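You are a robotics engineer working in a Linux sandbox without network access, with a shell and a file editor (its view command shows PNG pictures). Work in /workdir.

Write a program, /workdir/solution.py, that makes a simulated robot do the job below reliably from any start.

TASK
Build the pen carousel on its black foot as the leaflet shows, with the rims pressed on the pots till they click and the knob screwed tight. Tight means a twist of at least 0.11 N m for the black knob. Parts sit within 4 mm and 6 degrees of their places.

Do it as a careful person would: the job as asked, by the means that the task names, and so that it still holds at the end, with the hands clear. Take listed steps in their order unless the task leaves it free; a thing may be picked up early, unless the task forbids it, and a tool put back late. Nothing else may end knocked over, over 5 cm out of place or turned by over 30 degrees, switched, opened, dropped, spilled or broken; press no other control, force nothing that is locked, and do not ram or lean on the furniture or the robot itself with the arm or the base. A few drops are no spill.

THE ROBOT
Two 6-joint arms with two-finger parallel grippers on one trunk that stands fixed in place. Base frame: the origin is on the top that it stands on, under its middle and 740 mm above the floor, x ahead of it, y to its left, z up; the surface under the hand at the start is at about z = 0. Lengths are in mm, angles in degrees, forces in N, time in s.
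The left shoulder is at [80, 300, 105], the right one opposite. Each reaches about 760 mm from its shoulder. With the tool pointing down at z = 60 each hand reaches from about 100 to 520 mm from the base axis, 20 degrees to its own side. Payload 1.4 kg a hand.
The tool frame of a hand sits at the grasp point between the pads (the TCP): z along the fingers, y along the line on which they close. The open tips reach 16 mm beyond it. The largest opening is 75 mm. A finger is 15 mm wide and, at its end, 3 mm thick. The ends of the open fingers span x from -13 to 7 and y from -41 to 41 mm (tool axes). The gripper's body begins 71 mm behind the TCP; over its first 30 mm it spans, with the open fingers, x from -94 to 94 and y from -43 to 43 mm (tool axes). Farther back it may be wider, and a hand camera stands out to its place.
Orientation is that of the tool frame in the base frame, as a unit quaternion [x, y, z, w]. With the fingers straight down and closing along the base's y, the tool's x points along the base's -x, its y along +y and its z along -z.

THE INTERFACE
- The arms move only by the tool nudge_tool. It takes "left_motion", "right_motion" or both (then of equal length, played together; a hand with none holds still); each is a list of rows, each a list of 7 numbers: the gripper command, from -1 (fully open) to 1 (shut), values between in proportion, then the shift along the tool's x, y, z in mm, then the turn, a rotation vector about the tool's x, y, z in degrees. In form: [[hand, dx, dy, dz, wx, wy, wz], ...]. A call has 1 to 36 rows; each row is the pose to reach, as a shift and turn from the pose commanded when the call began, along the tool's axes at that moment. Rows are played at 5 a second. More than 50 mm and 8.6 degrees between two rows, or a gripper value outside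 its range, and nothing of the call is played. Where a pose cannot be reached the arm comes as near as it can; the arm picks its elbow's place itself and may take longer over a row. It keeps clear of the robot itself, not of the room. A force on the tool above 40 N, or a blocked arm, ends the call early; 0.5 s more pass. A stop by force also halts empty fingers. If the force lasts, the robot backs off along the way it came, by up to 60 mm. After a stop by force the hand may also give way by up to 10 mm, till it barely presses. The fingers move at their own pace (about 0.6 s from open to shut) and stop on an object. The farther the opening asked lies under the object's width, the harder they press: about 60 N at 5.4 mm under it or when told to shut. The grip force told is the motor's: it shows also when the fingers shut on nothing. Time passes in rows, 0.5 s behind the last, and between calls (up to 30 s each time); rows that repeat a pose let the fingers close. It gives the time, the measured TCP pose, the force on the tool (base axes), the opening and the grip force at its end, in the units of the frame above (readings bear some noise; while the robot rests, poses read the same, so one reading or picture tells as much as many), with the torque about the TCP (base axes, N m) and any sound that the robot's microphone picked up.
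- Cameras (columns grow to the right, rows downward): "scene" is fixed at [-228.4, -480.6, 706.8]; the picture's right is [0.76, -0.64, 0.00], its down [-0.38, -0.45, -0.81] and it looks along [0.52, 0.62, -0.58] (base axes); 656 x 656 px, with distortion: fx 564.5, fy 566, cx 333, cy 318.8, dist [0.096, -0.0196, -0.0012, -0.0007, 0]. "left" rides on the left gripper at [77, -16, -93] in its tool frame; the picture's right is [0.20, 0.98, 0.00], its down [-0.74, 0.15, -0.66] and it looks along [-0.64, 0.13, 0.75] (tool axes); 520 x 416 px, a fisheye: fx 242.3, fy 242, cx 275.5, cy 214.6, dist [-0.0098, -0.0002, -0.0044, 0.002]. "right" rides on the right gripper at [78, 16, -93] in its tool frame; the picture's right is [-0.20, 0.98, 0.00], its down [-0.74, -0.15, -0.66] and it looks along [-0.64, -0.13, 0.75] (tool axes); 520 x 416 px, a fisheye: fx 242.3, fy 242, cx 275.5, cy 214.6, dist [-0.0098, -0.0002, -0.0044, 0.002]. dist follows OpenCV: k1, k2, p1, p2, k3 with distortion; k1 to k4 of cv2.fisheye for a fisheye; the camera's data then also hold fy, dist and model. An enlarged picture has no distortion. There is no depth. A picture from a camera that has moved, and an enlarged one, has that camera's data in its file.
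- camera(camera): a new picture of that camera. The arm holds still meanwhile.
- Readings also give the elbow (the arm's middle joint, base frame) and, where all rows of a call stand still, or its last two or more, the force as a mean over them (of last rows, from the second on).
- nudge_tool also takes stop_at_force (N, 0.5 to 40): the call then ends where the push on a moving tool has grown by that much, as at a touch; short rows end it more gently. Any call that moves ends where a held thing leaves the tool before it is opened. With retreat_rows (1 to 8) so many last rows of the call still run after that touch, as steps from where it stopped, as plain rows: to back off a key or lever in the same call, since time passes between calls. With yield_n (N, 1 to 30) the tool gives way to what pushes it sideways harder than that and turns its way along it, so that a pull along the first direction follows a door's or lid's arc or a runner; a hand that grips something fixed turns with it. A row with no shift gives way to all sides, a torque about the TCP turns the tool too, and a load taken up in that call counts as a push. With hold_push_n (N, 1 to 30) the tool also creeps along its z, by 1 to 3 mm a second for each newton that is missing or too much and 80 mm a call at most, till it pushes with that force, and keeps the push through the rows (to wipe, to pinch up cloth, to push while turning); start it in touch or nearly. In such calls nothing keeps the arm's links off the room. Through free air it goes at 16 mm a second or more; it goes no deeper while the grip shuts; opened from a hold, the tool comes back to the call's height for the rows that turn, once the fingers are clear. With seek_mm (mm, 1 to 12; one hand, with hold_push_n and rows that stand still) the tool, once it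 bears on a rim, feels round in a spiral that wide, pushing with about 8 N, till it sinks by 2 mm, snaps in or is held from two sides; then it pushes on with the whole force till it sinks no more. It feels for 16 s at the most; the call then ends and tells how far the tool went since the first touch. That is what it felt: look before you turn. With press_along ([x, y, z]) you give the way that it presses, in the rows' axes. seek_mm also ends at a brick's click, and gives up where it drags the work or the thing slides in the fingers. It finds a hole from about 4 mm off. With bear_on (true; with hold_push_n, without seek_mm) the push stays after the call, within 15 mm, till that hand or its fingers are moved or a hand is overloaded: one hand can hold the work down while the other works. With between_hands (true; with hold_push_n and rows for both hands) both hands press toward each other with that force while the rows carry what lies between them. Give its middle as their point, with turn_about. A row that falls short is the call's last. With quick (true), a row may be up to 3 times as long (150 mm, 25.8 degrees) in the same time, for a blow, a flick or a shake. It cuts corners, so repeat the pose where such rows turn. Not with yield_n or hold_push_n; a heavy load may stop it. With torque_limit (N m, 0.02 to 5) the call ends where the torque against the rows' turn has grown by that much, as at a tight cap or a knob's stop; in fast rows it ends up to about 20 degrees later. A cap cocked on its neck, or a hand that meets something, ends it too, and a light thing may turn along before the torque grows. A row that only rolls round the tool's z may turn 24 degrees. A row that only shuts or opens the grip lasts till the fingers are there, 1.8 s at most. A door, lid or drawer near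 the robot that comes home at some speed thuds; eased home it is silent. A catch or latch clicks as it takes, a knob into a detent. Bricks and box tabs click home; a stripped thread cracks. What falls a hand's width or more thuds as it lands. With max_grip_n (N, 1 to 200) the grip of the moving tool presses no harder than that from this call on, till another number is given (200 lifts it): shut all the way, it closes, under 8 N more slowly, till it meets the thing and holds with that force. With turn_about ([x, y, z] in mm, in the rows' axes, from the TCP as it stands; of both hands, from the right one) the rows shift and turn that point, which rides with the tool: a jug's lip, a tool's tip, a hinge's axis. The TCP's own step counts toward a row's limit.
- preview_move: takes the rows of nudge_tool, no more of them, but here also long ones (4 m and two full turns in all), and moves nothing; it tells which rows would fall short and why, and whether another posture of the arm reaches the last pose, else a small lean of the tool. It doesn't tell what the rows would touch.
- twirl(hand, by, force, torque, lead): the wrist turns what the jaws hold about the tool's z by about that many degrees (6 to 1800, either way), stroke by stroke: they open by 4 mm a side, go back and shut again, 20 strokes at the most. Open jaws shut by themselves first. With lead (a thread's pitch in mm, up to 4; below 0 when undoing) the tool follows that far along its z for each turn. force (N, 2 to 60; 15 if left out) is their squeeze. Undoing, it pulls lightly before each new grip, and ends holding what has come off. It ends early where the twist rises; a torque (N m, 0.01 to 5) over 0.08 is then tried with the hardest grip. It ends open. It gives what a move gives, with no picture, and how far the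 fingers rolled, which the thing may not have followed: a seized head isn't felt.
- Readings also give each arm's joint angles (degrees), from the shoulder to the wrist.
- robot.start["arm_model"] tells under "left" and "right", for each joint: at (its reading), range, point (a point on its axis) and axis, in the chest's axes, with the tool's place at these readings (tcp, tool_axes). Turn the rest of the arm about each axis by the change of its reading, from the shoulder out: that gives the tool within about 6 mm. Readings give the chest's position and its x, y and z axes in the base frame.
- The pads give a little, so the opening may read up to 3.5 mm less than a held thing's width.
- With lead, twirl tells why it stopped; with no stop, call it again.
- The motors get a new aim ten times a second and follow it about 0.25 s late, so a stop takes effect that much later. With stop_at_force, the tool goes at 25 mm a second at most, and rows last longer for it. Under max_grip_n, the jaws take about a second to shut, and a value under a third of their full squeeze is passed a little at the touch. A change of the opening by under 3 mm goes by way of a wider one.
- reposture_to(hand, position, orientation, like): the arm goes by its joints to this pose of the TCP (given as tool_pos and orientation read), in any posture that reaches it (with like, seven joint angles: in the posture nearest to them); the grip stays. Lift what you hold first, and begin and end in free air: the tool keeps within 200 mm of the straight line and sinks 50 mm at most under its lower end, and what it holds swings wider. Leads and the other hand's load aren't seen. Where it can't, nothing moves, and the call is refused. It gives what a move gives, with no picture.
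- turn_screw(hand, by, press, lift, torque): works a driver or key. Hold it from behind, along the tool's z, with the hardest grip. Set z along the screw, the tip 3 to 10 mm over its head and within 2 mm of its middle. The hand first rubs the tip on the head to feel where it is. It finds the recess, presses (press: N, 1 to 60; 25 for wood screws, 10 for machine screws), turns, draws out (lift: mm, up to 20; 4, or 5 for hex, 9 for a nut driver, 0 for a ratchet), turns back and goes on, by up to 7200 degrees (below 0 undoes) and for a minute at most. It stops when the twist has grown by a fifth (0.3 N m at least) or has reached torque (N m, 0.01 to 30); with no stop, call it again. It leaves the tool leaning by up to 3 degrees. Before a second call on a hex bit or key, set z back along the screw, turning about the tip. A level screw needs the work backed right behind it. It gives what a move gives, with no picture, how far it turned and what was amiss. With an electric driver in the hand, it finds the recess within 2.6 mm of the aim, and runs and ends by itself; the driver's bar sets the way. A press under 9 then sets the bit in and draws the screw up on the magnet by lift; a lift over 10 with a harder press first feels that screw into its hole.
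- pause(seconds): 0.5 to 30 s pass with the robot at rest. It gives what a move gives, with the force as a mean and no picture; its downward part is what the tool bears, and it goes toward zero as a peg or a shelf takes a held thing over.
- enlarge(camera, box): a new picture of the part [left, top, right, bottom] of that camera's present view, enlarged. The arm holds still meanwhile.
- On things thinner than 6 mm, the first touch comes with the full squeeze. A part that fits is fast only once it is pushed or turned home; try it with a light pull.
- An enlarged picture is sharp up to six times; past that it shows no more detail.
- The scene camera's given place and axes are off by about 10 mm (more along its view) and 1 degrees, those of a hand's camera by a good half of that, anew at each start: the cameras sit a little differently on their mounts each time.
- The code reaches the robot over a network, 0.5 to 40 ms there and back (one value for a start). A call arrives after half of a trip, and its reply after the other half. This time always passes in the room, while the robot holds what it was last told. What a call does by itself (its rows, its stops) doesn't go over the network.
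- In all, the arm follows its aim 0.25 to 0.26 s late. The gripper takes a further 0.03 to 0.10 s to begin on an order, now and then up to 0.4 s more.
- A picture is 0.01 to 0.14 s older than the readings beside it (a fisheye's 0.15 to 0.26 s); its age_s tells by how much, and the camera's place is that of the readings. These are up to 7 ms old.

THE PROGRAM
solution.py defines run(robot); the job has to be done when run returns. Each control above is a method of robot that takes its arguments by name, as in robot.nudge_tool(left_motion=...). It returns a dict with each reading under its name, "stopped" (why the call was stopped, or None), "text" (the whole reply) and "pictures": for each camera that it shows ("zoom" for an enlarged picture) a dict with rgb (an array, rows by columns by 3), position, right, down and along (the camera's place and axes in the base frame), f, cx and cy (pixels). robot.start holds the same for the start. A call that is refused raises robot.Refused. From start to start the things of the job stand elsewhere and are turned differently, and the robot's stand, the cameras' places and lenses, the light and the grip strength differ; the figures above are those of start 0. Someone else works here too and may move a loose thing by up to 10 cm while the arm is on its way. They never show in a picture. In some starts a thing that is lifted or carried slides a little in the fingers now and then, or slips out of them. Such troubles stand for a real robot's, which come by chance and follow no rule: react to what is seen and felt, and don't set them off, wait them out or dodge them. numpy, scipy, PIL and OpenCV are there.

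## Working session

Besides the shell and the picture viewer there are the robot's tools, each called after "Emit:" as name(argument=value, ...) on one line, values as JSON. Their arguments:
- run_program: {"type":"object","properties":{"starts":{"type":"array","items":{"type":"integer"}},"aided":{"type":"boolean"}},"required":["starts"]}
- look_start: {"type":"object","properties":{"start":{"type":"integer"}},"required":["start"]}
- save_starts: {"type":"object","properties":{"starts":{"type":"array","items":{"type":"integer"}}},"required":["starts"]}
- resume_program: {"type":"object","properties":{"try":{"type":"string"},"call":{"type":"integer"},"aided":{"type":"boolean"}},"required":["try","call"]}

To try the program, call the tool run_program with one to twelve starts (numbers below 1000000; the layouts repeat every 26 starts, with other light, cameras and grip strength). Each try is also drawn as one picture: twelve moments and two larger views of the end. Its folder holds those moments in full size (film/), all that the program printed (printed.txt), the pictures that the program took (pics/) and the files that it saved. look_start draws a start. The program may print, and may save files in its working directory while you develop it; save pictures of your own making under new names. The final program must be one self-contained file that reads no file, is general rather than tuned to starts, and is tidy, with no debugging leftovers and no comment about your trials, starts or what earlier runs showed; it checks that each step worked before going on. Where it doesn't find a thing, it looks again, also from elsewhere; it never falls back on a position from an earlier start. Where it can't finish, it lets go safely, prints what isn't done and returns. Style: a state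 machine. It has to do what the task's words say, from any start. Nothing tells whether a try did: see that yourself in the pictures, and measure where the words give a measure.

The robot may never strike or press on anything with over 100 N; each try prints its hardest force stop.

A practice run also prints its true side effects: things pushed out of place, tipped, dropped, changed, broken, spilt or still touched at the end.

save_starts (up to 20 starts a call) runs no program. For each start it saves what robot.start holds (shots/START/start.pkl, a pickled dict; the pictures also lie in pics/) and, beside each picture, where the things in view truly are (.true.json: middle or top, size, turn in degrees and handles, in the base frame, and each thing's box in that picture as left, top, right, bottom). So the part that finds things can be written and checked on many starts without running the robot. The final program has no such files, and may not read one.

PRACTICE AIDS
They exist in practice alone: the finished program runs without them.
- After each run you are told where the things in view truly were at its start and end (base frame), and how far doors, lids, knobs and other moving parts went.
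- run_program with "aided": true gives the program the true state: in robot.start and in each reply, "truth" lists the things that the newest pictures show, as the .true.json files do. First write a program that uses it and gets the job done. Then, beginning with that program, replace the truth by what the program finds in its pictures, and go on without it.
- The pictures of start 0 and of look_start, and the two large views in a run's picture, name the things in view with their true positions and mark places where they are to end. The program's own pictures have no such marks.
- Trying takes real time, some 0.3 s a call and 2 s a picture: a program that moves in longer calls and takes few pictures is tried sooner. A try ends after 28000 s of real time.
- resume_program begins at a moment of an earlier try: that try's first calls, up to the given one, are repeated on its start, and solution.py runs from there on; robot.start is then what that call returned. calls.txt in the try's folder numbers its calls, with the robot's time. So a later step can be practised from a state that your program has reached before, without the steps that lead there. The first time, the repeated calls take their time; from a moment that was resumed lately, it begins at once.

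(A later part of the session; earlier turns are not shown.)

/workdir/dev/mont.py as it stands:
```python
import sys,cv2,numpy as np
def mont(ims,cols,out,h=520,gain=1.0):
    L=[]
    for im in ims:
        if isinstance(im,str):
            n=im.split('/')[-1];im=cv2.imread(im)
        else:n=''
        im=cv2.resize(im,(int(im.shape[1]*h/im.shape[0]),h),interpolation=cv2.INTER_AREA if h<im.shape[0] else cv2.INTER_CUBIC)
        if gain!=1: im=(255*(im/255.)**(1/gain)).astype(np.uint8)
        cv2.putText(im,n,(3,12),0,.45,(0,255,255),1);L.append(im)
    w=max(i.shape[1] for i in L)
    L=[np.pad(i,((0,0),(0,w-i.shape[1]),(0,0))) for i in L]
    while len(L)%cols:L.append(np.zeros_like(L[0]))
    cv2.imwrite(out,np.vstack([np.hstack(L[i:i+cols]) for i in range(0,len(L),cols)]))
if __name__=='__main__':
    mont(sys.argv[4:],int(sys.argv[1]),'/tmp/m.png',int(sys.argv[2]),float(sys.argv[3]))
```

```bash
cd /workdir && cat src/90_builder.py; cat dev/trace.py dev/build.py dev/ed.py dev/tr.sh dev/seg.sh dev/sb.sh
```

```text
# ---------------------------------------------------------------------------------------------
# The job
# ---------------------------------------------------------------------------------------------

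TIGHT = 0.11
THREAD = 6 * 360
State = enum.Enum("State", "START SURVEY PLAN APPROACH GRIP CARRY LINE_UP INSERT PRESS TURN REGRIP TIGHTEN "
                           "RELEASE CHECK RECOVER FINISH END")


def leaflet(foot):
    """The steps of the leaflet."""
    base = Step(FOOT, None, np.zeros(3), 0, foot, done=True)
    steps, height = [], FOOT_TOP
    for kind in (RING, TURNTABLE, SLEEVE, DISH, COLLAR):
        steps.append(Step(kind, base, height * UP, POST_TOP - height))
        height += DISH_FLOOR if kind is DISH else kind.height
    pots = [Step(POT, steps[1], place + DISC_TOP * UP, SOCKET_TOP - DISC_TOP) for place in SOCKETS]
    rims = [Step(RIM, pot, (POT.height - RIM_DEPTH) * UP, RIM_DEPTH) for pot in pots]
    return steps[:2] + pots + rims + steps[2:] + [Step(KNOB, base, KNOB_SEAT * UP, POST_TOP - KNOB_SEAT)]


class Builder:
    """The state machine. Each state is a method that gives the next state; a Setback leads to RECOVER."""

    def __init__(self, robot):
        self.robot = robot
        self.world = World(robot)
        self.scout = Scout(self.world)
        self.steps = leaflet(self.world.foot)
        self.grasp = self.arm = self.thing = self.step = None
        self.setbacks = self.retries = self.set_aside = self.screwed = 0
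        self.surveyed = self.snug = False
        self.origin = None

    def run(self, state=State.START):
        while state is not State.END:
            trace("STATE", state.name, self)
            try:
                state = getattr(self, state.name.lower())()
            except (Setback, self.robot.Refused) as setback:
                print(f"Setback: {setback}")
                self.setbacks += 1
                state = State.END if state is State.FINISH else State.RECOVER if self.setbacks < 16 else State.FINISH

    # Helpers

    def gives_up(self):
        return self.setbacks >= 10

    def over_part(self, height):
        """The hand's pose for gripping the part, raised by a height."""
        return pick_pose(self.thing.kind, self.thing.position, self.grasp.pick_azimuth, self.grasp.tilt, height)

    def over_seat(self, height, turn=0.0):
        """The hand's pose that holds the part upright at a height over its seat, and the part's bottom in tool axes."""
        held = inverse(self.arm.pose) @ self.thing.pose
        x, y, z = held[:3, 2]
        rotation = hand_rotation(self.grasp.place_azimuth + turn, math.asin(-x) / RAD, math.atan2(-y, -z) / RAD)
        return make_pose(self.seat() + height * UP - rotation @ held[:3, 3], rotation), held[:3, 3]

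    def seat(self):
        return self.step.target(self.world.layout())

    def off_seat(self):
        return self.thing.position - self.seat()

    def turned(self):
        return wrap(heading(self.arm.pose[:3, 0]) - self.grasp.place_azimuth)

    def look_closely(self, slid=0.0):
        """Measures the part in a close-up of the hand's camera, allowing for more sliding if it isn't found."""
        view = self.arm.camera.close_up(self.thing.corners(), 15)
        for amount in (slid, 2.5) if slid else (0,):
            if amount:
                self.thing.may_have_slid(amount)
            if self.world.track(view, self.thing):
                return True
        return False

    def take_hold(self, squeeze):
        arm, thing, kind = self.arm, self.thing, self.thing.kind
        arm.shut(squeeze)
        if not arm.grips(kind):
            thing.forget()
            raise Setback(f"the fingers have missed the {kind.name}")
        held = inverse(arm.pose) @ thing.pose
        held[1, 3] -= transform(held, kind.grip_height * UP)[1]
        thing.put(held, [0.5, 0.5, 0.5, 0.7, 0.7, 0], arm)

    def look_at_load(self, slid):
        """Measures how the part sits in the fingers, and where its support is, with all the cameras that can."""
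        world, thing, support = self.world, self.thing, self.step.support
        self.arm.check_grip()
        found = [self.look_closely(slid)]
        results = [world.track_all(self.arm.camera.wide(), but=thing)]
        for camera in (world.scene, world.other(self.arm).camera) if support or not any(found) else ():
            if world.exposure(camera, thing) > 0.3:
                results.append(world.track_all(camera.close_up(np.vstack([thing.corners(), (support or thing).corners()]))))
                found.append(results[-1][thing])
        trace("truth", world, [thing, support or thing])
        if not any(found):
            raise Setback(f"the {thing.kind.name} isn't seen in the fingers")
        if support:
            self.check_foot(results)

    def check_foot(self, results):
        """Finds the foot again if none of these pictures has shown any part of the carousel in its place."""
        world = self.world
        built = [thing for thing in world.things if thing.built_in]
        if any(result[thing] for result in results for thing in built) or any(world.inspect(thing) for thing in built):
            return
        world.foot.loosen([35, 35, 0, 0, 0, 15 * world.turntable.built_in])
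        view = world.scene.close_up(world.foot.position + box_corners((-160, 160), (-160, 160), (0, POST_TOP)))
        if any(world.track(view, thing) for thing in (world.turntable, world.foot) if thing.built_in):
            world.track_all(view)
        raise Setback("the foot is no longer where it was")

    def check_loose_parts(self, *views):
        """Forgets the loose parts that are no longer where they were."""
        results = [self.world.track_all(view) for view in views]
        for thing in results[0]:
            answers = [result[thing] for result in results]
            if not thing.built_in and False in answers and True not in answers and self.world.inspect(thing) is False:
                thing.forget()
                raise Setback(f"the {thing.kind.name} is no longer where it was")
        self.check_foot(results)

    # States

    def start(self):
        for arm in self.world.arms:
            arm.synchronise()
            arm.asked_opening = FULL_OPENING
            start = pose_stance(arm, arm.pose)
            raised = start + [0, -30, max(0, 160 - start[2]), 0, 10, 0]
            stances = [start, raised, np.r_[raised[:2], HOME[2:]], HOME]
            poses = [pose for a, b in zip(stances, stances[1:]) for pose in stance_line(arm, a, b)]
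            arm.glide([pose for pose in poses if arm.solve(pose) is not None], 38)
            if not self.world.find_fingers(arm):
                self.world.find_fingers(arm)
        return State.SURVEY

    def survey(self):
        self.scout.survey()
        self.surveyed = True
        return State.PLAN

    def plan(self):
        world = self.world
        current = next((step for step in self.steps if not step.done), None)
        if current is None or self.gives_up():
            return State.FINISH
        if self.scout.missing():
            self.scout.search()
        for kind in (FOOT, current.kind):
            if not any(thing.known and (kind is FOOT or not thing.built_in) for thing in world.all(kind)):
                raise Setback(f"the {kind.name} isn't found")
        world.foot.built_in = True
        self.grasp = grasp = next_grasp(world, self.steps, may_clear=self.set_aside < 8)
        self.arm, self.thing, self.step, self.retries = grasp.arm, grasp.thing, grasp.step, 0
        trace("PLAN", grasp.thing.kind.name, grasp.thing.position[:2], "->", self.seat(), grasp.arm.name, grasp.tilt, grasp.pick_azimuth, grasp.place_azimuth, grasp.slide, round(grasp.pick_cost, 1), round(grasp.cost, 1))
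        world.other(self.arm).go_home()
        return State.APPROACH

    def approach(self):
        world, arm, thing = self.world, self.arm, self.thing
        arm.asked_opening = min(thing.kind.opening, FULL_OPENING)
        planner = Planner(world, arm, arm.asked_opening, world.layout())
        lookouts = [stance_pose(arm, pose_stance(arm, self.over_part(0)) * [1, 1, 0, 1, 1, 1] + [0, -back, 125, 0, 0, 0])
                    for back in (0, 30, 60)]
        arm.travel(next((pose for pose in lookouts if planner.check(pose)[0] > 10), self.over_part(32)))
        self.check_loose_parts(arm.camera.wide(), world.scene.close_up(np.vstack([t.corners() for t in world.known()])))
        arm.travel(self.over_part(32))
        if not (world.track_all(arm.camera.wide())[thing] or world.inspect(thing)):
            thing.forget()
            raise Setback(f"the {thing.kind.name} is no longer where it was")
        arm.settle(self.over_part(32), within=2.5, tries=2)
        return State.GRIP

    def grip(self):
        world, arm, thing, kind = self.world, self.arm, self.thing, self.thing.kind
        arm.straight(self.over_part(0), 8, free=False)
        if not (self.look_closely() or world.inspect(thing)):
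            thing.forget()
            raise Setback(f"the {kind.name} isn't between the fingers")
        if arm.settle(self.over_part(0), within=1.2, tries=3) > 3:
            raise Setback(f"the fingers don't get round the {kind.name}")
        trace("pad", transform(inverse(thing.pose) @ arm.pose, PAD))
        self.origin = thing.position * [1, 1, 0]
        lifted = self.over_part(32)
        self.take_hold(kind.squeeze)
        arm.straight(lifted, 12, free=False)
        arm.check_grip()
        return State.CARRY

    def carry(self):
        self.look_closely(slid=1)
        trace("truth", self.world, [self.thing])
        self.arm.check_grip()
        self.arm.travel(self.over_seat(self.step.depth + HOVER)[0])
        return State.LINE_UP

    def line_up(self):
        arm, height = self.arm, self.step.depth + 6
        for attempt in range(4):
            self.look_at_load(0.3 if attempt else 1.0)
            miss = arm.miss(*self.over_seat(height))
            if not self.step.support or (norm(miss[:2]) < 0.9 and lean(self.thing.pose) < 2):
                return State.INSERT
            if arm.settle(*self.over_seat(height)) < 0.8 and attempt and norm(miss[:2]) < 2:
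                return State.INSERT
        raise Setback(f"the {self.thing.kind.name} doesn't come to rest over its place")

    def insert(self):
        arm, thing, step = self.arm, self.thing, self.step
        self.world.heard = ""
        last = {RIM: 2.0, KNOB: step.depth - 3}.get(thing.kind, self.grasp.slide + 1) if step.support else 1.0
        for height in [step.depth - 18] * int(step.depth - 18 > last + 8) + [last]:
            pose, bottom = self.over_seat(height)
            played = arm.straight(pose, 4 if height > step.depth - 30 else 7, free=False)
            if played and arm.miss(pose, bottom)[2] < -2.5 and norm(arm.miss(pose, bottom)[:2]) < 3:
                trace("down again", height, arm.miss(pose, bottom), arm.force)
                played = arm.straight(pose, 4, free=False)
            arm.check_grip()
            trace("down", height, arm.miss(pose, bottom), arm.force)
            if not played or norm(arm.miss(pose, bottom)) > 5:
                raise Setback(f"the {thing.kind.name} meets something on its way down")
            if height > step.depth - 30 and step.support:
                self.look_closely(slid=1)
                self.world.track_all(arm.camera.wide(), but=thing)
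                off = self.off_seat() - height * UP
                trace("off", off, lean(thing.pose))
                trace("truth", self.world, [thing])
                if norm(off[:2]) > 3.5 or off[2] > 4.5 or lean(thing.pose) > 6:
                    raise Setback(f"the {thing.kind.name} hasn't gone in")
        return {RIM: State.PRESS, KNOB: State.TURN}.get(thing.kind, State.RELEASE) if step.support else State.RELEASE

    def press(self):
        arm, joints = self.arm, self.arm.joints
        pose, bottom = self.over_seat(0)
        for force in (1.5, 3, 4.5, 6, 8, 10, 12):
            if "snap" in self.world.heard or norm(arm.miss(pose, bottom)) > 10:
                break
            arm.push(joints, -force * UP, bottom)
            trace("press", force, arm.miss(pose, bottom), arm.force)
        arm.relax()
        if "snap" not in self.world.heard:
            raise Setback("the rim hasn't clicked")
        return State.RELEASE

    def turn(self):
        """One stroke of running the knob down, with a light grip that cannot drag the foot about."""
        height = self.off_seat()[2] - (1.0 if self.screwed else 2.0)
        poses = [self.over_seat(height, turn)[0] for turn in np.linspace(self.turned(), -self.grasp.sweep, 25)]
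        self.screwed += self.turned() + self.grasp.sweep
        ran_free = self.arm.glide(poses, 38, free=False, torque_limit=0.08)
        self.snug = (not ran_free and height < 1.5) or self.screwed > 1.15 * THREAD
        trace("turned", self.screwed, ran_free, self.off_seat(), self.arm.torque)
        return State.REGRIP

    def regrip(self):
        world, arm, knob = self.world, self.arm, self.thing
        azimuths = self.grasp.place_azimuth + np.linspace(self.turned(), self.grasp.sweep, 25)
        knob.put(make_pose(self.step.seat + self.off_seat()[2] * UP), [0.4, 0.4, 1, 1, 1, 0], world.foot)
        arm.set_opening(KNOB.width + 12)
        if self.screwed > 1.8 * THREAD:
            raise Setback("the knob doesn't come tight")
        arm.glide([pick_pose(KNOB, knob.position, azimuth, self.grasp.tilt) for azimuth in azimuths], 38)
        world.track_all(arm.camera.wide(), but=knob)
        arm.settle(pick_pose(KNOB, knob.position, azimuths[-1], self.grasp.tilt), within=1.2, tries=2)
        self.take_hold(40 if self.snug else 6)
        self.look_closely(slid=0.3)
        trace("truth", world, [knob, world.foot])
        return State.TIGHTEN if self.snug else State.TURN

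    def tighten(self):
        """Turns on in small steps, reading the twist from how far the soft wrist stays behind."""
        arm, start, axis = self.arm, self.arm.pose, self.thing.position
        self.screwed += 2 * self.grasp.sweep
        twists = []
        for turn in np.arange(2.5, 2 * self.grasp.sweep, 2.5):
            pose = make_pose(axis, rot_z(-turn)) @ shifted(start, -axis)
            arm.glide([pose], 20, free=False)
            twists.append(-pose_twist(pose @ inverse(arm.pose))[5] * arm.TWIST_PER_DEGREE)
            trace("step", turn, round(twists[-1], 2), arm.torque, arm.force)
            if np.sum(np.greater(twists, 2.2 * TIGHT)) >= 3 or np.sum(np.greater(twists, 1.2 * TIGHT)) >= 12:
                arm.relax()
                self.look_closely(slid=0.3)
                if self.off_seat()[2] > 2.5:
                    raise Setback("the knob is stuck over its seat")
                return State.RELEASE
        self.snug = twists[-1] > TIGHT / 2 or self.screwed > 1.15 * THREAD
        return State.REGRIP

    def release(self):
        arm, thing, step = self.arm, self.thing, self.step
        pose = thing.pose
        arm.set_opening(thing.kind.width + 12)
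        turns = thing.kind is TURNTABLE
        if step.support:
            yaw = heading((inverse(step.support.pose) @ pose)[:3, 0])
            thing.put(make_pose(step.seat, rot_z(yaw)), [0.5, 0.5, 1, 0.7, 0.7, 4 * turns], step.support)
        else:
            thing.put(make_pose(pose[:3, 3] * [1, 1, 0], rot_z(heading(pose[:3, 0]))), [2, 2, 0.2, 0.15, 0.15, 4 * turns])
        top = max(step.depth + 12, thing.kind.height - thing.kind.grip_height + 24)
        arm.rise(max(self.seat()[2] + top - pose[2, 3], 28), 16)
        return State.CHECK

    def check(self):
        world, thing, step = self.world, self.thing, self.step
        if step.support:
            world.foot.loosen([0.4, 0.4, 0, 0, 0, 0])
            if world.turntable.built_in:
                world.turntable.loosen([0.1, 0.1, 0, 0.2, 0.2, 2])
        if not (world.track_all(self.arm.camera.wide())[thing] or world.inspect(thing)):
            self.arm.go_home()
            if not (world.track_all(self.arm.camera.wide())[thing] or world.inspect(thing)):
                thing.forget()
                raise Setback(f"the {thing.kind.name} isn't in its place")
        trace("truth", world, [thing, world.foot])
        step.thing, step.done, thing.built_in = thing, True, step.support is not None
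        self.set_aside += not thing.built_in
        self.setbacks *= not thing.built_in
        return State.PLAN

    def recover(self):
        """Tries again with what is in the fingers; after two tries it is put back, to be gripped anew."""
        arm, thing = self.arm, self.thing
        if arm is None:
            return State.PLAN if self.surveyed else State.SURVEY
        over_seat = thing.known and norm(self.off_seat()[:2]) < 25
        if over_seat and thing.kind is KNOB and self.screwed and not thing.built_in and not self.gives_up():
            return State.REGRIP
        if thing.held and arm.grips(thing.kind) and self.retries < 5 and not self.screwed:
            self.retries += 1
            if over_seat:
                arm.rise(max(self.step.depth + HOVER - self.off_seat()[2], 5))
            if self.retries > 2 or self.gives_up():
                self.step, self.grasp.place_azimuth = Step(thing.kind, None, self.origin, 0), self.grasp.pick_azimuth
            return State.CARRY
        if thing.held:
            thing.forget()
        self.arm, self.screwed = None, 0
        arm.set_opening(max(arm.opening + 10, arm.asked_opening))
        arm.rise(max(125 - arm.pose[2, 3], 30))
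        return State.PLAN

    def finish(self):
        for arm in self.world.arms:
            try:
                arm.go_home()
            except Setback:
                arm.rise(60)
        for step in self.steps:
            if not step.done:
                print(f"Not done: the {step.kind.name} isn't fitted.")
            elif self.world.inspect(step.thing) is False:
                print(f"Not sure: the {step.kind.name} isn't seen in its place any more.")
        trace("truth", self.world)
        return State.END


def run(robot):
    Builder(robot).run()
import pickle,time,os,sys
np.set_printoptions(precision=2,suppress=True,linewidth=220)
TR=dict(n=0,pics={},recs=[],truth={},quiet=False,t=0)
def trace(what,*a):
    if what=='track':
        w,view,thing,frame,seen,m,found=a
        if seen>0:
            print(f"      [{getattr(view,'n',0)}] {view.camera.name}{'' if view.lens.dist is not None else '+'} {thing.kind.name} seen {seen:.2f}",'none' if m is None else f"sup {m.support:.2f} col {m.colour:.2f} sur {m.surprise:.1f} tw {np.round(m.twist,1)}",'' if found else 'MISS')
            try:
                hid=w.screen(view.camera,thing);cp=view.camera.frame().pose;out=[]
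                for P in([frame.pose]+([frame.pose@twist_pose(m.twist)] if m else [])):
                    o=thing.kind.outline(inverse(P)[:3,3],max(4*norm(P[:3,3])/view.lens.focal[0],.5));o=o.only(~hid(transform(cp@P,o.points))&view.lens.shows(transform(P,o.points)));out.append(view.lens.project(transform(P,o.points)).astype(np.float32))
                TR['recs'].append(dict(n=getattr(view,'n',0),cam=view.camera.name,kind=thing.kind.name,px=out,found=found,pose=P,prior=frame.pose,spread=w.belief.spread(frame),campose=cp,cast=view.camera.cast,outline=(o.points.astype(np.float32),o.tangents.astype(np.float32),o.outward.astype(np.float32),o.curve),held=isinstance(thing.carrier,Arm),sup=m and m.support))
            except Exception as e:print('trace err',e)
    elif what=='fingers':print('   fingers',a[0].name,a[1] and (round(a[1].support,2),a[1].twist))
    elif what=='reply':
        arm,r=a;TR['t']=r.get('t',0)
        ex=[l for l in r['text'].split('\n') if not l.startswith(('left_','right_','chest','t:')) and 'joints allow' not in l]
        if ex or r['stopped']:print('   !! call',TR['n'],r['stopped'],ex)
    elif what=='truth':vs_truth(*a)
    elif what=='STATE':
        print(f"#{TR['n']} t={TR['t']:.0f} STATE",a[0]);b=a[1]
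        if a[0] in('PLAN','TIGHTEN','PRESS','RECOVER'):
            w=b.world;ti=lambda t:t and w.things.index(t);g=b.grasp
            save_world(w,dict(state=a[0],b={k:v for k,v in vars(b).items() if isinstance(v,(int,float,bool,np.ndarray,np.bool_))},steps=[(ti(x.thing),x.done) for x in b.steps],wit=[[w.cameras.index(c) for c in t.witnesses] for t in w.things],last=[t.last_seen for t in w.things],
              grasp=g and {**vars(g),'thing':ti(g.thing),'arm':w.arms.index(g.arm),'step':([i for i,x in enumerate(b.steps) if x is g.step] or [g.step.seat])[0]}))
    elif what=='settle':print('     settle',a[0],a[1],a[2])
    else:print(f"  #{TR['n']} t={TR['t']:.0f}",what,*a)
class Spy:
    def __init__(s,r):
        s.r=r;s.start=r.start;s.Refused=r.Refused;s.log=[('start',{},s.slim(r.start))];s.note(r.start)
    def slim(s,r):return {**r,'pictures':{k:{a:b for a,b in v.items() if a!='rgb'} for k,v in r.get('pictures',{}).items()}}
    def note(s,r):
        if r.get('truth') and r.get('pictures'):TR['truth']=r['truth']
    def __getattr__(s,k):
        f=getattr(s.r,k)
        def g(**kw):
            TR['n']+=1
            try:r=f(**kw)
            except s.Refused as e:print('   !! refused',k,e);s.log.append((k,kw,str(e)));raise
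            for v in r.get('pictures',{}).values():TR['pics'][TR['n']]=cv2.imencode('.jpg',v['rgb'][...,::-1],[cv2.IMWRITE_JPEG_QUALITY,97,cv2.IMWRITE_JPEG_SAMPLING_FACTOR,cv2.IMWRITE_JPEG_SAMPLING_FACTOR_444])[1]
            s.log.append((k,kw,s.slim(r)));s.note(r);return r
        return g
_vi=View.__init__
def _vi2(self,*a):_vi(self,*a);self.n=TR['n']
View.__init__=_vi2
TNAME={'blue bearing ring':'blue ring','wooden turntable':'turntable','long silver sleeve':'sleeve','red clip dish':'dish','brass collar':'collar','small pen pot':'pot','black knob':'knob','black pot rim':'rim','carousel foot':'foot'}
def vs_truth(w,things=None):
    for t in things or w.known():
        c=transform(t.pose,UP*t.kind.height/2);T=[x for x in TR['truth'] if TNAME.get(x['name'])==t.kind.name]
        if T:
            x=min(T,key=lambda x:norm(x['centre']-c));print('      truth',t.kind.name,*map(int,x['centre']),'tilt',x['tilt'],'yaw',int(x['yaw']),'z',*map(int,x['foot_top_z']),'err',*np.round(c-x['centre'],1),'lean',round(lean(t.pose),1),{k:v for k,v in x.items() if k not in('name','centre','size','yaw','tilt','foot_top_z','box')} or '')
def save_world(w,extra=None):
    idx=lambda c:None if c is None else ('a',w.arms.index(c)) if c in w.arms else ('t',w.things.index(c))
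    cams=[w.scene]+[a.camera for a in w.arms]
    pickle.dump(dict(mean=w.belief.mean,cov=w.belief.cov,posts=w.posts,sides=w.sides,extra=extra,
        arms=[{k:v for k,v in vars(a).items() if isinstance(v,(np.ndarray,float,int,bool))} for a in w.arms],
        cams=[(c.mount,c.cast) for c in cams],things=[(t.offset,idx(t.carrier),t.built_in) for t in w.things]),open(f"ck{TR['n']}.pkl",'wb'))
def load_world(robot,path,w=None):
    D=pickle.load(open(path,'rb'));TR['n']=int(path.split('ck')[-1][:-4]);w=w or World(robot);w.belief.mean,w.belief.cov,w.posts=D['mean'],D['cov'],D['posts'];w.sides=D.get('sides',np.array([-425.,520]))
    for a,d in zip(w.arms,D['arms']):vars(a).update(d)
    for c,d in zip([w.scene]+[a.camera for a in w.arms],D['cams']):c.mount,c.cast=d
    for t,(o,c,b) in zip(w.things,D['things']):t.offset,t.built_in=o,b;t.carrier=c and (w.arms if c[0]=='a' else w.things)[c[1]]
    w.draw_fence();return w,D['extra']
def resume(robot,path):
    n0=TR['n'];b=Builder(robot);n0=TR['n']-n0;w,e=load_world(robot,'/workdir/runs/'+path,b.world);TR['n']+=n0
    for x,(t,d) in zip(b.steps,e['steps']):x.thing,x.done=(None if t is None else w.things[t]),d
    for t,wi,l in zip(w.things,e['wit'],e['last']):t.witnesses={w.cameras[i] for i in wi};t.last_seen=l
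    g=e['grasp'];b.surveyed=True;vars(b).update(e.get('b',{}))
    if g:
        th=w.things[g['thing']];b.grasp=g=Grasp(**{**g,'thing':th,'arm':w.arms[g['arm']],'step':b.steps[g['step']] if isinstance(g['step'],int) else Step(th.kind,None,g['step'],0)});b.arm,b.thing,b.step=g.arm,g.thing,g.step
    return b,State[e['state']]
if 'run' in globals():
    _run=run
    def run(robot):
        spy=Spy(robot);t0=time.time();real=sys.stdout;sys.stdout=open('trace.txt','w',buffering=1)
        try:_run(spy)
        except Exception:
            import traceback;traceback.print_exc(file=sys.stdout)
        finally:
            pickle.dump(dict(log=spy.log,recs=TR['recs'],pics=TR['pics']),open('log.pkl','wb'));print('real',round(time.time()-t0),'cpu',round(time.process_time()),'calls',TR['n'],'t',TR['t'])
            sys.stdout.close();sys.stdout=real;print(''.join(open('trace.txt').readlines()[-3:])[-400:])
"""build.py [extra dev scripts...] -> solution.py ; with no args builds the clean final file"""
import glob,sys,re
src=''.join(open(f).read() for f in sorted(glob.glob('/workdir/src/*.py')))
if len(sys.argv)>1:
    out=src+''.join('\n'+open(f).read() for f in sys.argv[1:] if f!='-')+'\n'+open('/workdir/dev/trace.py').read()
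else:
    out=''.join(l for l in src.splitlines(True) if not l.lstrip().startswith('trace(') and '#DEV' not in l).rstrip('\n')+'\n'
compile(out,'solution.py','exec')
open('/workdir/solution.py','w').write(out);print(len(out.splitlines()),'lines')
def edit(name,*pairs):
    import glob
    p=glob.glob(f'/workdir/src/*{name}*.py')[0];s=open(p).read()
    for old,new in zip(pairs[::2],pairs[1::2]):
        if isinstance(old,tuple):
            i=s.index(old[0]);j=s.index(old[1],i+1) if old[1] else len(s);s=s[:i]+new+s[j:]
        else:
            assert s.count(old)==1,(s.count(old),old);s=s.replace(old,new)
    open(p,'w').write(s)
#!/bin/bash
# tr.sh run start [regex] [width] : condensed trace
grep -E "${3:-PLAN |Setback|!!|found|dropped|forecast|Error|Not |^real}" /workdir/runs/$1_start$2/trace.txt | sed 's/  */ /g; s/\[ /[/g' | cut -c1-${4:-150}
#!/bin/bash
# seg.sh run start from to [keep-kinds regex] : trace between calls
awk -v a=$3 -v b=$4 -v k="${5:-NONE}" '{if(match($0,/^ *(#|\[)[0-9]+/)){s=substr($0,RSTART,RLENGTH);gsub(/[^0-9]/,"",s);n=s+0}} n>=a&&n<=b{if($0~/ seen /&&$0!~k)next;print}' /workdir/runs/$1_start$2/trace.txt | sed -E 's/  */ /g; s/\[ /[/g; s/ t=[0-9]+//; s/([0-9]\.[0-9]{2})[0-9]+/\1/g' | cut -c1-${6:-150}
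#!/bin/bash
# sb.sh run start regex before kinds [max] : what led to a setback
grep -v -P "(?<!$5) seen \d" /workdir/runs/$1_start$2/trace.txt | sed -E 's/  */ /g; s/\[ /[/g; s/ t=[0-9]+//; s/([0-9]\.[0-9]{2})[0-9]+/\1/g' | grep -m${6:-1} -B$4 -E "$3" | cut -c1-130
```

```bash
cd /workdir && cat dev/lib.py dev/plan0.py dev/why.py dev/ov.py; ls dev runs; ls runs/018_start10
```

```text
import glob,sys,json
sys.path.insert(0,'/workdir/dev')
for _f in sorted(glob.glob('/workdir/src/*.py'))+['/workdir/dev/trace.py']:exec(compile(open(_f).read(),_f,'exec'))
from mont import mont
class Fake:
    class Refused(Exception):pass
    def __init__(s,st):s.start=pickle.load(open(f'/workdir/shots/{st}/start.pkl','rb'))
def truth_of(st):
    T={}
    for c in('scene','left','right'):
        for t in json.load(open(f'/workdir/shots/{st}/pics/000_{c}.true.json'))['things']:T[(t['name'],tuple(t['centre']))]=t
    T=list(T.values())
    if not any(t['name']=='carousel foot' for t in T):T.append(dict(name='carousel foot',centre=[300,120,84],yaw=-90))
    return T
def true_world(st):
    w=World(Fake(st));T=truth_of(st)
    for t in T:
        n=TNAME.get(t['name'])
        if n:
            th=[x for x in w.things if x.kind.name==n and not x.known][0]
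            th.put(make_pose([*t['centre'][:2],0],rot_z(t['yaw'] if n=='turntable' else 0)),0.1);th.witnesses=set(w.cameras)
    w.draw_fence()
    for a in w.arms:a.joints=a.solve(stance_pose(a,HOME));a.command=a.joints.copy()
    return w
class Log:
    """a logged run as a robot that replays it"""
    class Refused(Exception):pass
    def __init__(s,run):
        s.run=run;s.D=pickle.load(open(f'/workdir/runs/{run}/log.pkl','rb'));s.L=s.D['log'];s.n=0
        s.start=dict(s.L[0][2]);s.start['pictures']={k:{**v,'rgb':cv2.imread(glob.glob(f'/workdir/runs/{run}/pics/000_{k}.*g')[0])[...,::-1]} for k,v in s.start['pictures'].items()}
    def reply(s,n):
        r=s.L[n][2]
        if isinstance(r,str):raise s.Refused(r)
        return {**r,'pictures':{k:{**v,'rgb':cv2.imdecode(s.D['pics'][n],1)[...,::-1]} for k,v in r['pictures'].items()}}
    def truth(s,n):return [x for x in s.L[n][2].get('truth',[]) if x['name'] in TNAME]
    def world(s,n):
        cks=sorted(int(f.split('ck')[-1][:-4]) for f in glob.glob(f'/workdir/runs/{s.run}/ck*.pkl'));ck=[c for c in cks if c<=n]
        w=load_world(s,f'/workdir/runs/{s.run}/ck{ck[-1]}.pkl')[0] if ck else World(s)
        s.pose(w,n);return w
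    def pose(s,w,n):
        while isinstance(s.L[n][2],str) or 'left_tool_pos' not in s.L[n][2]:n-=1
        for a in w.arms:a.read(s.L[n][2])
    def view(s,w,n):
        v=View(next(iter(s.reply(n)['pictures'].values())),[c for c in w.cameras if c.name==s.L[n][1]['camera']][0]);v.n=n;return v
"""offline: start glide, homes, survey stances, and the whole plan on true layouts"""
exec(open('/workdir/dev/lib.py').read())
trace=lambda *a:0
def goto(w,a,pose,load=None,op=75):
    legs=Planner(w,a,op,w.layout(),load=load).way(pose)
    j=a.solve(pose,-20);a.joints=j;return legs is not None
for st in map(int,sys.argv[1:]):
    w=true_world(st);t0=time.time();out=[]
    f=Fake(st)
    for a in w.arms:
        keep=a.joints;a.read(f.start);start=pose_stance(a,a.pose)
        raised=start+[0,-30,max(0,160-start[2]),0,10,0];S=[start,raised,np.r_[raised[:2],HOME[2:]],HOME]
        P=Planner(w,a,75,w.layout());g=[P.check(p)[0] for x,y in zip(S,S[1:]) for p in stance_line(a,x,y)]
        a.joints=keep;mid=np.mean([t.position for t in w.known()],0);looks=[]
        for turn,d,h,sw,ti in((8,175,245,0,35),(-12,200,215,20,22)):
            looks.append([int(P.check(stance_pose(a,[heading(mid-a.base)+turn*a.side,d+fa,h,sw*a.side,ti,0]))[0]) for fa in(0,40,80,120)])
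        out.append(f"{a.name} glide {min(x for x in g if x>-90):.0f} home {pose_stance(a,a.home)[0]:.0f}/{P.check(a.home)[0]:.0f} {looks}")
    print(st,w.foot.position[:2],w.sides);out=[]
    steps=leaflet(w.foot);w.foot.built_in=True;n=0
    for a in w.arms:a.joints=a.solve(a.home)
    while not all(s.done for s in steps):
        t1=time.time()
        try:g=next_grasp(w,steps,n<8)
        except Setback as e:out.append('!!'+str(e));break
        a,t,s=g.arm,g.thing,g.step;o=w.other(a);ok=goto(w,o,o.home) if norm(o.miss(o.home))>20 else True
        P0=t.position;pick=hand_pose(t.position+t.kind.grip_height*UP,g.pick_azimuth,g.tilt)
        ok1=goto(w,a,pick_pose(t.kind,t.position,g.pick_azimuth,g.tilt,32),op=min(75,t.kind.opening));a.joints=a.solve(pick);t.put(inverse(a.pose)@t.pose,0,a);a.joints=a.solve(pick_pose(t.kind,P0,g.pick_azimuth,g.tilt,32))
        seat=s.target(w.layout());place=hand_pose(seat+(t.kind.grip_height+s.depth+HOVER)*UP,g.place_azimuth,g.tilt)
        ok2=goto(w,a,place,t,t.kind.width);R=t.pose[:3,:3]
        if s.support:t.put(make_pose(s.seat,s.support.pose[:3,:3].T@R),0,s.support)
        else:t.put(make_pose(seat,R),0);n+=1
        s.thing,s.done,t.built_in=t,True,s.support is not None
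        out.append(f"{'' if s.support else 'ASIDE-'}{t.kind.name[-4:]}:{a.name[0]}{g.tilt}{'~%d'%g.sweep if g.sweep else ''}/{g.pick_cost:.1f}/{g.cost:.1f}{'' if ok and ok1 and ok2 else '!!way%d%d%d'%(ok,ok1,ok2)}"+(f"({time.time()-t1:.0f}s)" if time.time()-t1>8 else ''))
    print('   ',*out,f'{time.time()-t0:.0f}s',flush=True)
exec(open('/workdir/dev/lib.py').read())
def why(P,pose):
    a=P.arm;j=a.solve(pose)
    if j is None:
        j=a.solve(pose,-360)
        if j is None:return 'far'
        i=np.argmin(np.minimum(j-JOINT_LOW,JOINT_HIGH-j));return f'j{i}'
    hand,links=np.c_[transform(pose,P.hand[:,:3]),P.hand[:,3]],a.links(j);g=P._gaps(hand,P.columns);g[P.body]-=2
    _,y,_,r=np.vstack([hand,links]).T
    D=dict(h=g.min(),l=P._gaps(links[4:],P.columns).min()-5,f=(hand[P.body,2]-hand[P.body,3]).min(),w=(np.minimum(y-P.sides[0],P.sides[1]-y)-r).min(),o=own_gap(j,a.side)-10)
    k=min(D,key=D.get);return f'{k}{D[k]:.0f}'
if __name__=='__main__':
  for x in sys.argv[1:]:
    st,n=x.split(':');w=true_world(int(st));t=[t for t in w.things if t.kind.name.endswith(n)][0];print(x,t.position,[(o.kind.name,*o.position[:2].astype(int).tolist()) for o in w.things if o is not t and norm(o.position-t.position)<200])
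    for a in w.arms:
        P=Planner(w,a,t.kind.opening,w.layout(),(t,),alone=True);b=15*round(heading(t.position-a.base)/15)
        for tilt in(-10,0,10,20,30,40,50,60):
            r=[why(P,hand_pose(t.position+t.kind.grip_height*UP,b+180+s,tilt)) for s in range(-135,136,15)]
            if set(r)!={'far'}:print(a.name[0],tilt,*[f'{x:>4}' for x in r])
"""ov.py run cols height n[:kind]... overlays fitted outlines"""
import sys,glob,pickle,cv2,numpy as np
sys.path.insert(0,'/workdir/dev')
from mont import mont
run=sys.argv[1];D=pickle.load(open(f'/workdir/runs/{run}/log.pkl','rb'));ims=[]
for a in sys.argv[4:]:
    n,*kind=a.split(':');n=int(n)
    im=cv2.imdecode(D['pics'][n],1);im=(255*np.clip(im/np.percentile(im,97),0,1)**.6).astype(np.uint8);S=3;im=cv2.resize(im,None,fx=S,fy=S,interpolation=cv2.INTER_CUBIC);box=None
    for r in D['recs']:
        if r['n']==n and (not kind or r['kind'].startswith(kind[0])):
            for px,c in zip(r['px'],((255,128,0),(0,255,0) if r['found'] else (0,0,255))):
                if px is r['px'][0] and r['found']:continue
                for p in px:cv2.circle(im,tuple(np.round(((p+.5)*S-.5)*16).astype(int)),24,c,-1,cv2.LINE_AA,4)
            if kind and len(r['px'][-1]):box=r['px'][-1]*S
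    if box is not None:
        m=(box.min(0)+box.max(0))/2;h=np.ptp(box,axis=0).max()/2*1.15+15;x0,y0=np.maximum(m-h,0).astype(int);im=im[y0:int(m[1]+h),x0:int(m[0]+h)].copy()
    cv2.putText(im,a,(3,im.shape[0]//18),0,im.shape[0]/600,(0,255,255),max(1,im.shape[0]//400));ims.append(im)
mont(ims,int(sys.argv[2]),'/tmp/m.png',int(sys.argv[3]))
dev:
balls.py
bias.py
body.py
body2.py
build.py
cam.py
ed.py
errfit.py
fingerfit.py
fric.py
geo1.py
kin.py
lib.py
loc32.pkl
loc6.pkl
mont.py
ov.py
plan0.py
rows0.py
sb.sh
seg.sh
shape.py
steps.py
tr.sh
trace.py
vis0.py
why.py
x4.py
x5.py

runs:
002_start0
003_start0
004_start6
005_start32
005_start6
006_start6
007_start0
008_start0
009_start0
010_start0
011_start0
012_start0
013_start0
014_start0
014_start1
015_start0
016_start0
017_start0
018_start0
018_start1
018_start10
018_start4
018_start6
018_start8
019_start8
020_start8
calls.txt
ck126.pkl
ck154.pkl
ck195.pkl
ck207.pkl
ck235.pkl
ck281.pkl
ck307.pkl
ck32.pkl
ck321.pkl
ck327.pkl
ck352.pkl
ck358.pkl
ck400.pkl
ck405.pkl
ck437.pkl
ck465.pkl
ck467.pkl
ck50.pkl
ck52.pkl
ck75.pkl
ck96.pkl
film
film.png
log.pkl
pics
printed.txt
solution.py
trace.txt
```

```bash
cd /workdir && for s in 8 10 4; do echo == $s; dev/tr.sh 018 $s | head -70; done
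```

```text
== 8
 #7 t=8 found pot [153.07 -98.88] 0.91
 #7 t=8 found blue ring [111.3 207.05] 0.9
 #7 t=8 found foot [291.64 100.62] 0.9
 #7 t=8 found rim [127.46 27.62] 0.9
 #7 t=8 found rim [334.1 -24.75] 0.88
 #7 t=8 found pot [538.83 -153.38] 0.87
 #7 t=8 found pot [462.82 -18.12] 0.84
 #7 t=8 found dish [423.67 134.81] 0.81
 #7 t=8 found knob [434.26 65.81] 0.79
 #7 t=8 found collar [212.84 231.27] 0.69
 #7 t=8 found sleeve [121.43 131.49] 0.6
 #17 t=33 found rim [377.17 -118.4 ] 0.83
 #170 t=134 forecast blue ring 5.5 False
 #170 t=134 PLAN blue ring [105.38 225.55] -> [297.01 123.62 16.13] right 40 285 240 64 5.5 7.8
 !! call 176 None ["right hand out of reach, approached as far as the arm can: row 2 (row 2: the arm would meet the robot's body; short by 18.0 mm and
Setback: the right arm was held up on its way
 #318 t=232 forecast blue ring 5.3 False
 #318 t=232 PLAN blue ring [105.07 225.1 ] -> [296.55 123.66 16.14] right 40 285 240 64 5.3 7.6
 !! call 324 None ["right hand out of reach, approached as far as the arm can: row 2 (row 2: the arm would meet the robot's body; short by 18.0 mm and
Setback: the right arm was held up on its way
 #465 t=328 forecast blue ring 5.0 False
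 #465 t=328 PLAN blue ring [104.96 225.06] -> [296.39 123.49 16.15] right 40 300 240 64 5.0 7.2
 !! call 471 None ["right hand out of reach, approached as far as the arm can: row 2 (row 2: the arm would meet the robot's body; short by 22.0 mm and
Setback: the right arm was held up on its way
 #613 t=420 forecast blue ring 5.0 False
 #613 t=420 PLAN blue ring [104.9 224.88] -> [296.21 123.18 16.15] right 40 300 240 64 5.0 7.3
 !! call 619 None ["right hand out of reach, approached as far as the arm can: row 2 (row 2: the arm would meet the robot's body; short by 20.0 mm and
Setback: the right arm was held up on its way
 #760 t=512 forecast blue ring 5.3 False
 #760 t=512 PLAN blue ring [104.86 224.99] -> [296.08 123.22 16.17] right 40 285 240 64 5.3 7.5
 !! call 766 None ["right hand out of reach, approached as far as the arm can: row 2 (row 2: the arm would meet the robot's body; short by 16.0 mm and
 !! refused reposture_to it found no way there; nothing moved
Setback: the right arm was held up on its way
 #905 t=603 forecast blue ring 5.3 False
 #905 t=603 PLAN blue ring [104.86 224.94] -> [296.01 123.09 16.19] right 40 285 240 64 5.3 7.5
 !! call 911 None ["right hand out of reach, approached as far as the arm can: row 2 (row 2: the arm would meet the robot's body; short by 19.0 mm and
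Setback: the right arm was held up on its way
 #1049 t=697 forecast blue ring 5.3 False
 #1049 t=697 PLAN blue ring [104.83 224.98] -> [295.95 123.04 16.19] right 40 285 240 64 5.3 7.5
 !! call 1055 None ["right hand out of reach, approached as far as the arm can: row 2 (row 2: the arm would meet the robot's body; short by 19.0 mm an
Setback: the right arm was held up on its way
 #1193 t=793 forecast blue ring 5.3 False
 #1193 t=793 PLAN blue ring [104.78 224.98] -> [295.89 123.02 16.19] right 40 285 240 64 5.3 7.5
 !! call 1199 None ["right hand out of reach, approached as far as the arm can: row 2 (row 2: the arm would meet the robot's body; short by 17.0 mm an
Setback: the right arm was held up on its way
 #1338 t=884 forecast blue ring 5.3 False
 #1338 t=884 PLAN blue ring [104.74 225.01] -> [295.8 123. 16.19] right 40 285 240 64 5.3 7.5
 !! call 1344 None ["right hand out of reach, approached as far as the arm can: row 2 (row 2: the arm would meet the robot's body; short by 14.0 mm an
 !! refused reposture_to it found no way there; nothing moved
Setback: the right arm was held up on its way
 #1479 t=976 forecast blue ring 5.3 False
 #1479 t=976 PLAN blue ring [104.71 225.11] -> [295.74 123.01 16.21] right 40 285 240 64 5.3 7.6
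 !! call 1485 None ["right hand out of reach, approached as far as the arm can: row 2 (row 2: the arm would meet the robot's body; short by 18.0 mm an
Setback: the right arm was held up on its way
Not done: the blue ring isn't fitted.
Not done: the turntable isn't fitted.
Not done: the pot isn't fitted.
Not done: the pot isn't fitted.
Not done: the pot isn't fitted.
Not done: the rim isn't fitted.
Not done: the rim isn't fitted.
Not done: the rim isn't fitted.
Not done: the sleeve isn't fitted.
Not done: the dish isn't fitted.
Not done: the collar isn't fitted.
Not done: the knob isn't fitted.
real 2091 cpu 492 calls 1491 t 1005.6
== 10
 #7 t=8 found blue ring [301.52 392.01] 1.0
 #7 t=8 found rim [392.1 74. ] 1.0
 #7 t=8 found rim [455.89 168.01] 1.0
 #7 t=8 found foot [481.83 317.29] 0.98
 #7 t=8 found pot [374.13 437.57] 0.96
 #7 t=8 found dish [533.04 198.23] 0.87
 #7 t=8 found pot [311.56 271.07] 0.87
 #7 t=8 found pot [378.92 209.84] 0.87
 #7 t=8 found turntable [604.81 455.88] 0.72
 #7 t=8 found rim [193.84 344.06] 0.72
 #7 t=8 found sleeve [702.39 -57.57] 0.7
 #7 t=8 found knob [474.8 93.69] 0.69
 #13 t=8 found collar [710.61 376.08] 0.98
 #29 t=40 dropped sleeve [738.57 -65.33 0. ]
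 #33 t=40 found sleeve [729.25 -54.02] 0.54
 #36 t=40 dropped sleeve [739.43 -64.87 -0. ]
 #41 t=40 found sleeve [685.35 337.38] 0.68
 #44 t=40 forecast sleeve inf False
 #44 t=40 PLAN sleeve [685.13 337.29] -> [361.16 130.64 0. ] left 45 165 150 0 0.0 0.7
Setback: the left arm has no free way
 #52 t=60 forecast sleeve inf False
 #52 t=60 PLAN sleeve [689.76 336.7 ] -> [365.67 131.2 0. ] left 45 195 150 0 0.3 1.0
 #75 t=98 forecast dish inf False
 #75 t=98 PLAN dish [566.34 193.83] -> [265.82 280.81 0. ] left 30 195 195 0 0.1 1.7
 #96 t=134 forecast collar inf False
 #96 t=134 PLAN blue ring [328.24 389.01] -> [514.97 305.39 16.42] left 35 195 180 68 0.0 2.1
 #126 t=179 forecast collar inf False
 #126 t=179 PLAN turntable [634.82 456.7 ] -> [514.88 305.83 28.57] left 40 180 180 36 0.0 1.6
 #154 t=223 forecast collar inf False
 #154 t=223 PLAN pot [406.53 205.57] -> [530.78 358.96 33.98] left 45 165 135 0 0.0 1.3
Setback: the pot doesn't come to rest over its place
 #207 t=289 forecast collar inf False
 #207 t=289 PLAN pot [397.64 436.35] -> [460.13 295.05 33.67] left 30 195 180 0 0.0 0.3
 #235 t=323 forecast collar inf False
 #235 t=323 PLAN pot [339.85 267.54] -> [549.57 265.01 34.18] left 51 180 240 0 0.0 2.0
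 #281 t=379 forecast collar inf False
 #281 t=379 PLAN rim [487.3 162.92] -> [533. 358.11 111.13] left 30 210 225 0 0.3 1.8
Setback: the rim meets something on its way down
 !! call 323 None ['heard: snap']
 #327 t=437 forecast collar inf False
 #327 t=437 PLAN rim [423.21 66.87] -> [458.48 295.44 111.74] left 15 150 180 0 0.0 0.3
 !! call 354 None ['heard: snap']
 #358 t=478 forecast collar inf False
 #358 t=478 PLAN rim [220.37 340.07] -> [551.12 262.38 111.42] left 25 270 165 0 0.7 1.5
 !! call 401 None ['heard: snap']
 #405 t=541 forecast collar inf False
 #405 t=541 PLAN sleeve [365.44 130.62] -> [514.99 305.15 66.94] left 35 150 195 0 0.0 3.3
 #437 t=589 forecast collar inf False
 #437 t=589 PLAN dish [266.51 282.49] -> [515.07 305.8 128.94] left 30 195 180 0 0.0 1.3
 #465 t=626 forecast collar inf False
Setback: no hand can bring the collar to its place
 #467 t=631 forecast collar inf False
Setback: no hand can bring the collar to its place
 #467 t=631 forecast collar inf False
Setback: no hand can bring the collar to its place
 #467 t=631 forecast collar inf False
Setback: no hand can bring the collar to its place
 #467 t=631 forecast collar inf False
Setback: no hand can bring the collar to its place
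 #467 t=631 forecast collar inf False
Setback: no hand can bring the collar to its place
 #467 t=631 forecast collar inf False
Setback: no hand can bring the collar to its place
 #467 t=631 forecast collar inf False
Setback: no hand can bring the collar to its place
 #467 t=631 forecast collar inf False
Setback: no hand can bring the collar to its place
 #467 t=631 forecast collar inf False
Setback: no hand can bring the collar to its place
Not done: the collar isn't fitted.
== 4
 #7 t=7 found pot [488.05 124.61] 0.91
 #7 t=7 found blue ring [330.14 384.84] 0.85
 #7 t=7 found pot [429.29 204.72] 0.83
 #7 t=7 found pot [442.62 203.81] 0.79
 #7 t=7 found knob [385.03 129.89] 0.77
 #7 t=7 found rim [448.9 -6.23] 0.7
 #7 t=7 found dish [555.19 184.18] 0.7
 #7 t=7 found turntable [618.84 479.74] 0.7
 #7 t=7 found rim [422.8 430.96] 0.6
 #19 t=38 found foot [500.26 312.91] 0.72
 #19 t=38 found sleeve [594.69 357.18] 0.68
 #19 t=38 found rim [222.69 350.08] 0.65
 #19 t=38 found collar [372.61 365.46] 0.62
 #32 t=59 dropped foot [509.62 310.21 0.01]
 #42 t=59 found foot [509.15 309.37] 0.72
 #44 t=59 dropped foot [508.9 309.49 -0.01]
Setback: the foot isn't found
 #143 t=121 found foot [508.77 311.73] 0.74
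 #145 t=121 dropped foot [506.27 311.94 -0.02]
 #160 t=121 found foot [506.39 312.04] 0.69
 #162 t=121 dropped foot [505.72 312.21 -0.02]
Setback: the foot isn't found
 #220 t=188 found foot [507.65 313.72] 0.72
 #222 t=188 dropped foot [504.63 313.73 -0.01]
 #237 t=188 found foot [504.75 313.46] 0.72
 #239 t=188 dropped foot [504.38 313.6 -0.03]
Setback: the foot isn't found
 #297 t=257 found foot [506.33 313.03] 0.7
 #299 t=257 dropped foot [503.22 313.22 -0. ]
 #314 t=257 found foot [503.15 312.9 ] 0.71
 #316 t=257 dropped foot [502.21 313.26 -0.01]
Setback: the foot isn't found
 #374 t=325 found foot [506.34 313.64] 0.7
 #376 t=325 dropped foot [504.7 313.97 -0.02]
 #392 t=325 found foot [505.04 313.65] 0.73
 #394 t=325 dropped foot [504.39 313.86 -0.02]
Setback: the foot isn't found
 #452 t=392 found foot [505.04 313.35] 0.72
 #454 t=392 dropped foot [503.43 313.63 -0.02]
 #470 t=392 found foot [503.6 313.5] 0.72
 #472 t=392 dropped foot [502.8 313.53 -0.01]
Setback: the foot isn't found
 #530 t=455 found foot [504.56 312.64] 0.72
 #532 t=455 dropped foot [504.25 312.91 -0.02]
 #548 t=455 found foot [503.95 312.65] 0.71
 #550 t=455 dropped foot [503.46 312.9 -0.02]
Setback: the foot isn't found
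 #607 t=520 found foot [504.23 312.95] 0.7
 #609 t=520 dropped foot [504.31 312.75 -0.02]
 #625 t=520 found foot [504.52 312.6 ] 0.7
 #627 t=520 dropped foot [504.13 312.73 -0.02]
Setback: the foot isn't found
 #684 t=584 found foot [503.55 313.05] 0.71
 #686 t=584 dropped foot [502.64 312.88 -0.02]
 #702 t=584 found foot [502.67 312.44] 0.71
 #704 t=584 dropped foot [502.16 312.96 -0. ]
 #721 t=608 found foot [522.94 313.33] 0.5
 #723 t=608 forecast pot 1.8 False
 #723 t=608 forecast pot 1.8 False
 #723 t=608 forecast sleeve 1.3 False
 #723 t=608 forecast dish 1.2 False
 #723 t=608 PLAN blue ring [335.75 390.3 ] -> [506.67 313.26 16.02] left 30 180 180 72 0.0 2.1
Setback: the blue ring meets something on its way down
 #776 t=681 forecast pot 1.8 False
 #776 t=681 forecast pot 1.8 False
 #776 t=681 forecast sleeve 1.1 True
 #776 t=681 PLAN sleeve [598.17 354.77] -> [356.27 210.85 0. ] left 30 180 165 0 0.0 0.2
 #795 t=710 forecast pot 1.8 False
 #795 t=710 forecast pot 1.8 False
 #795 t=710 forecast dish 1.3 False
```

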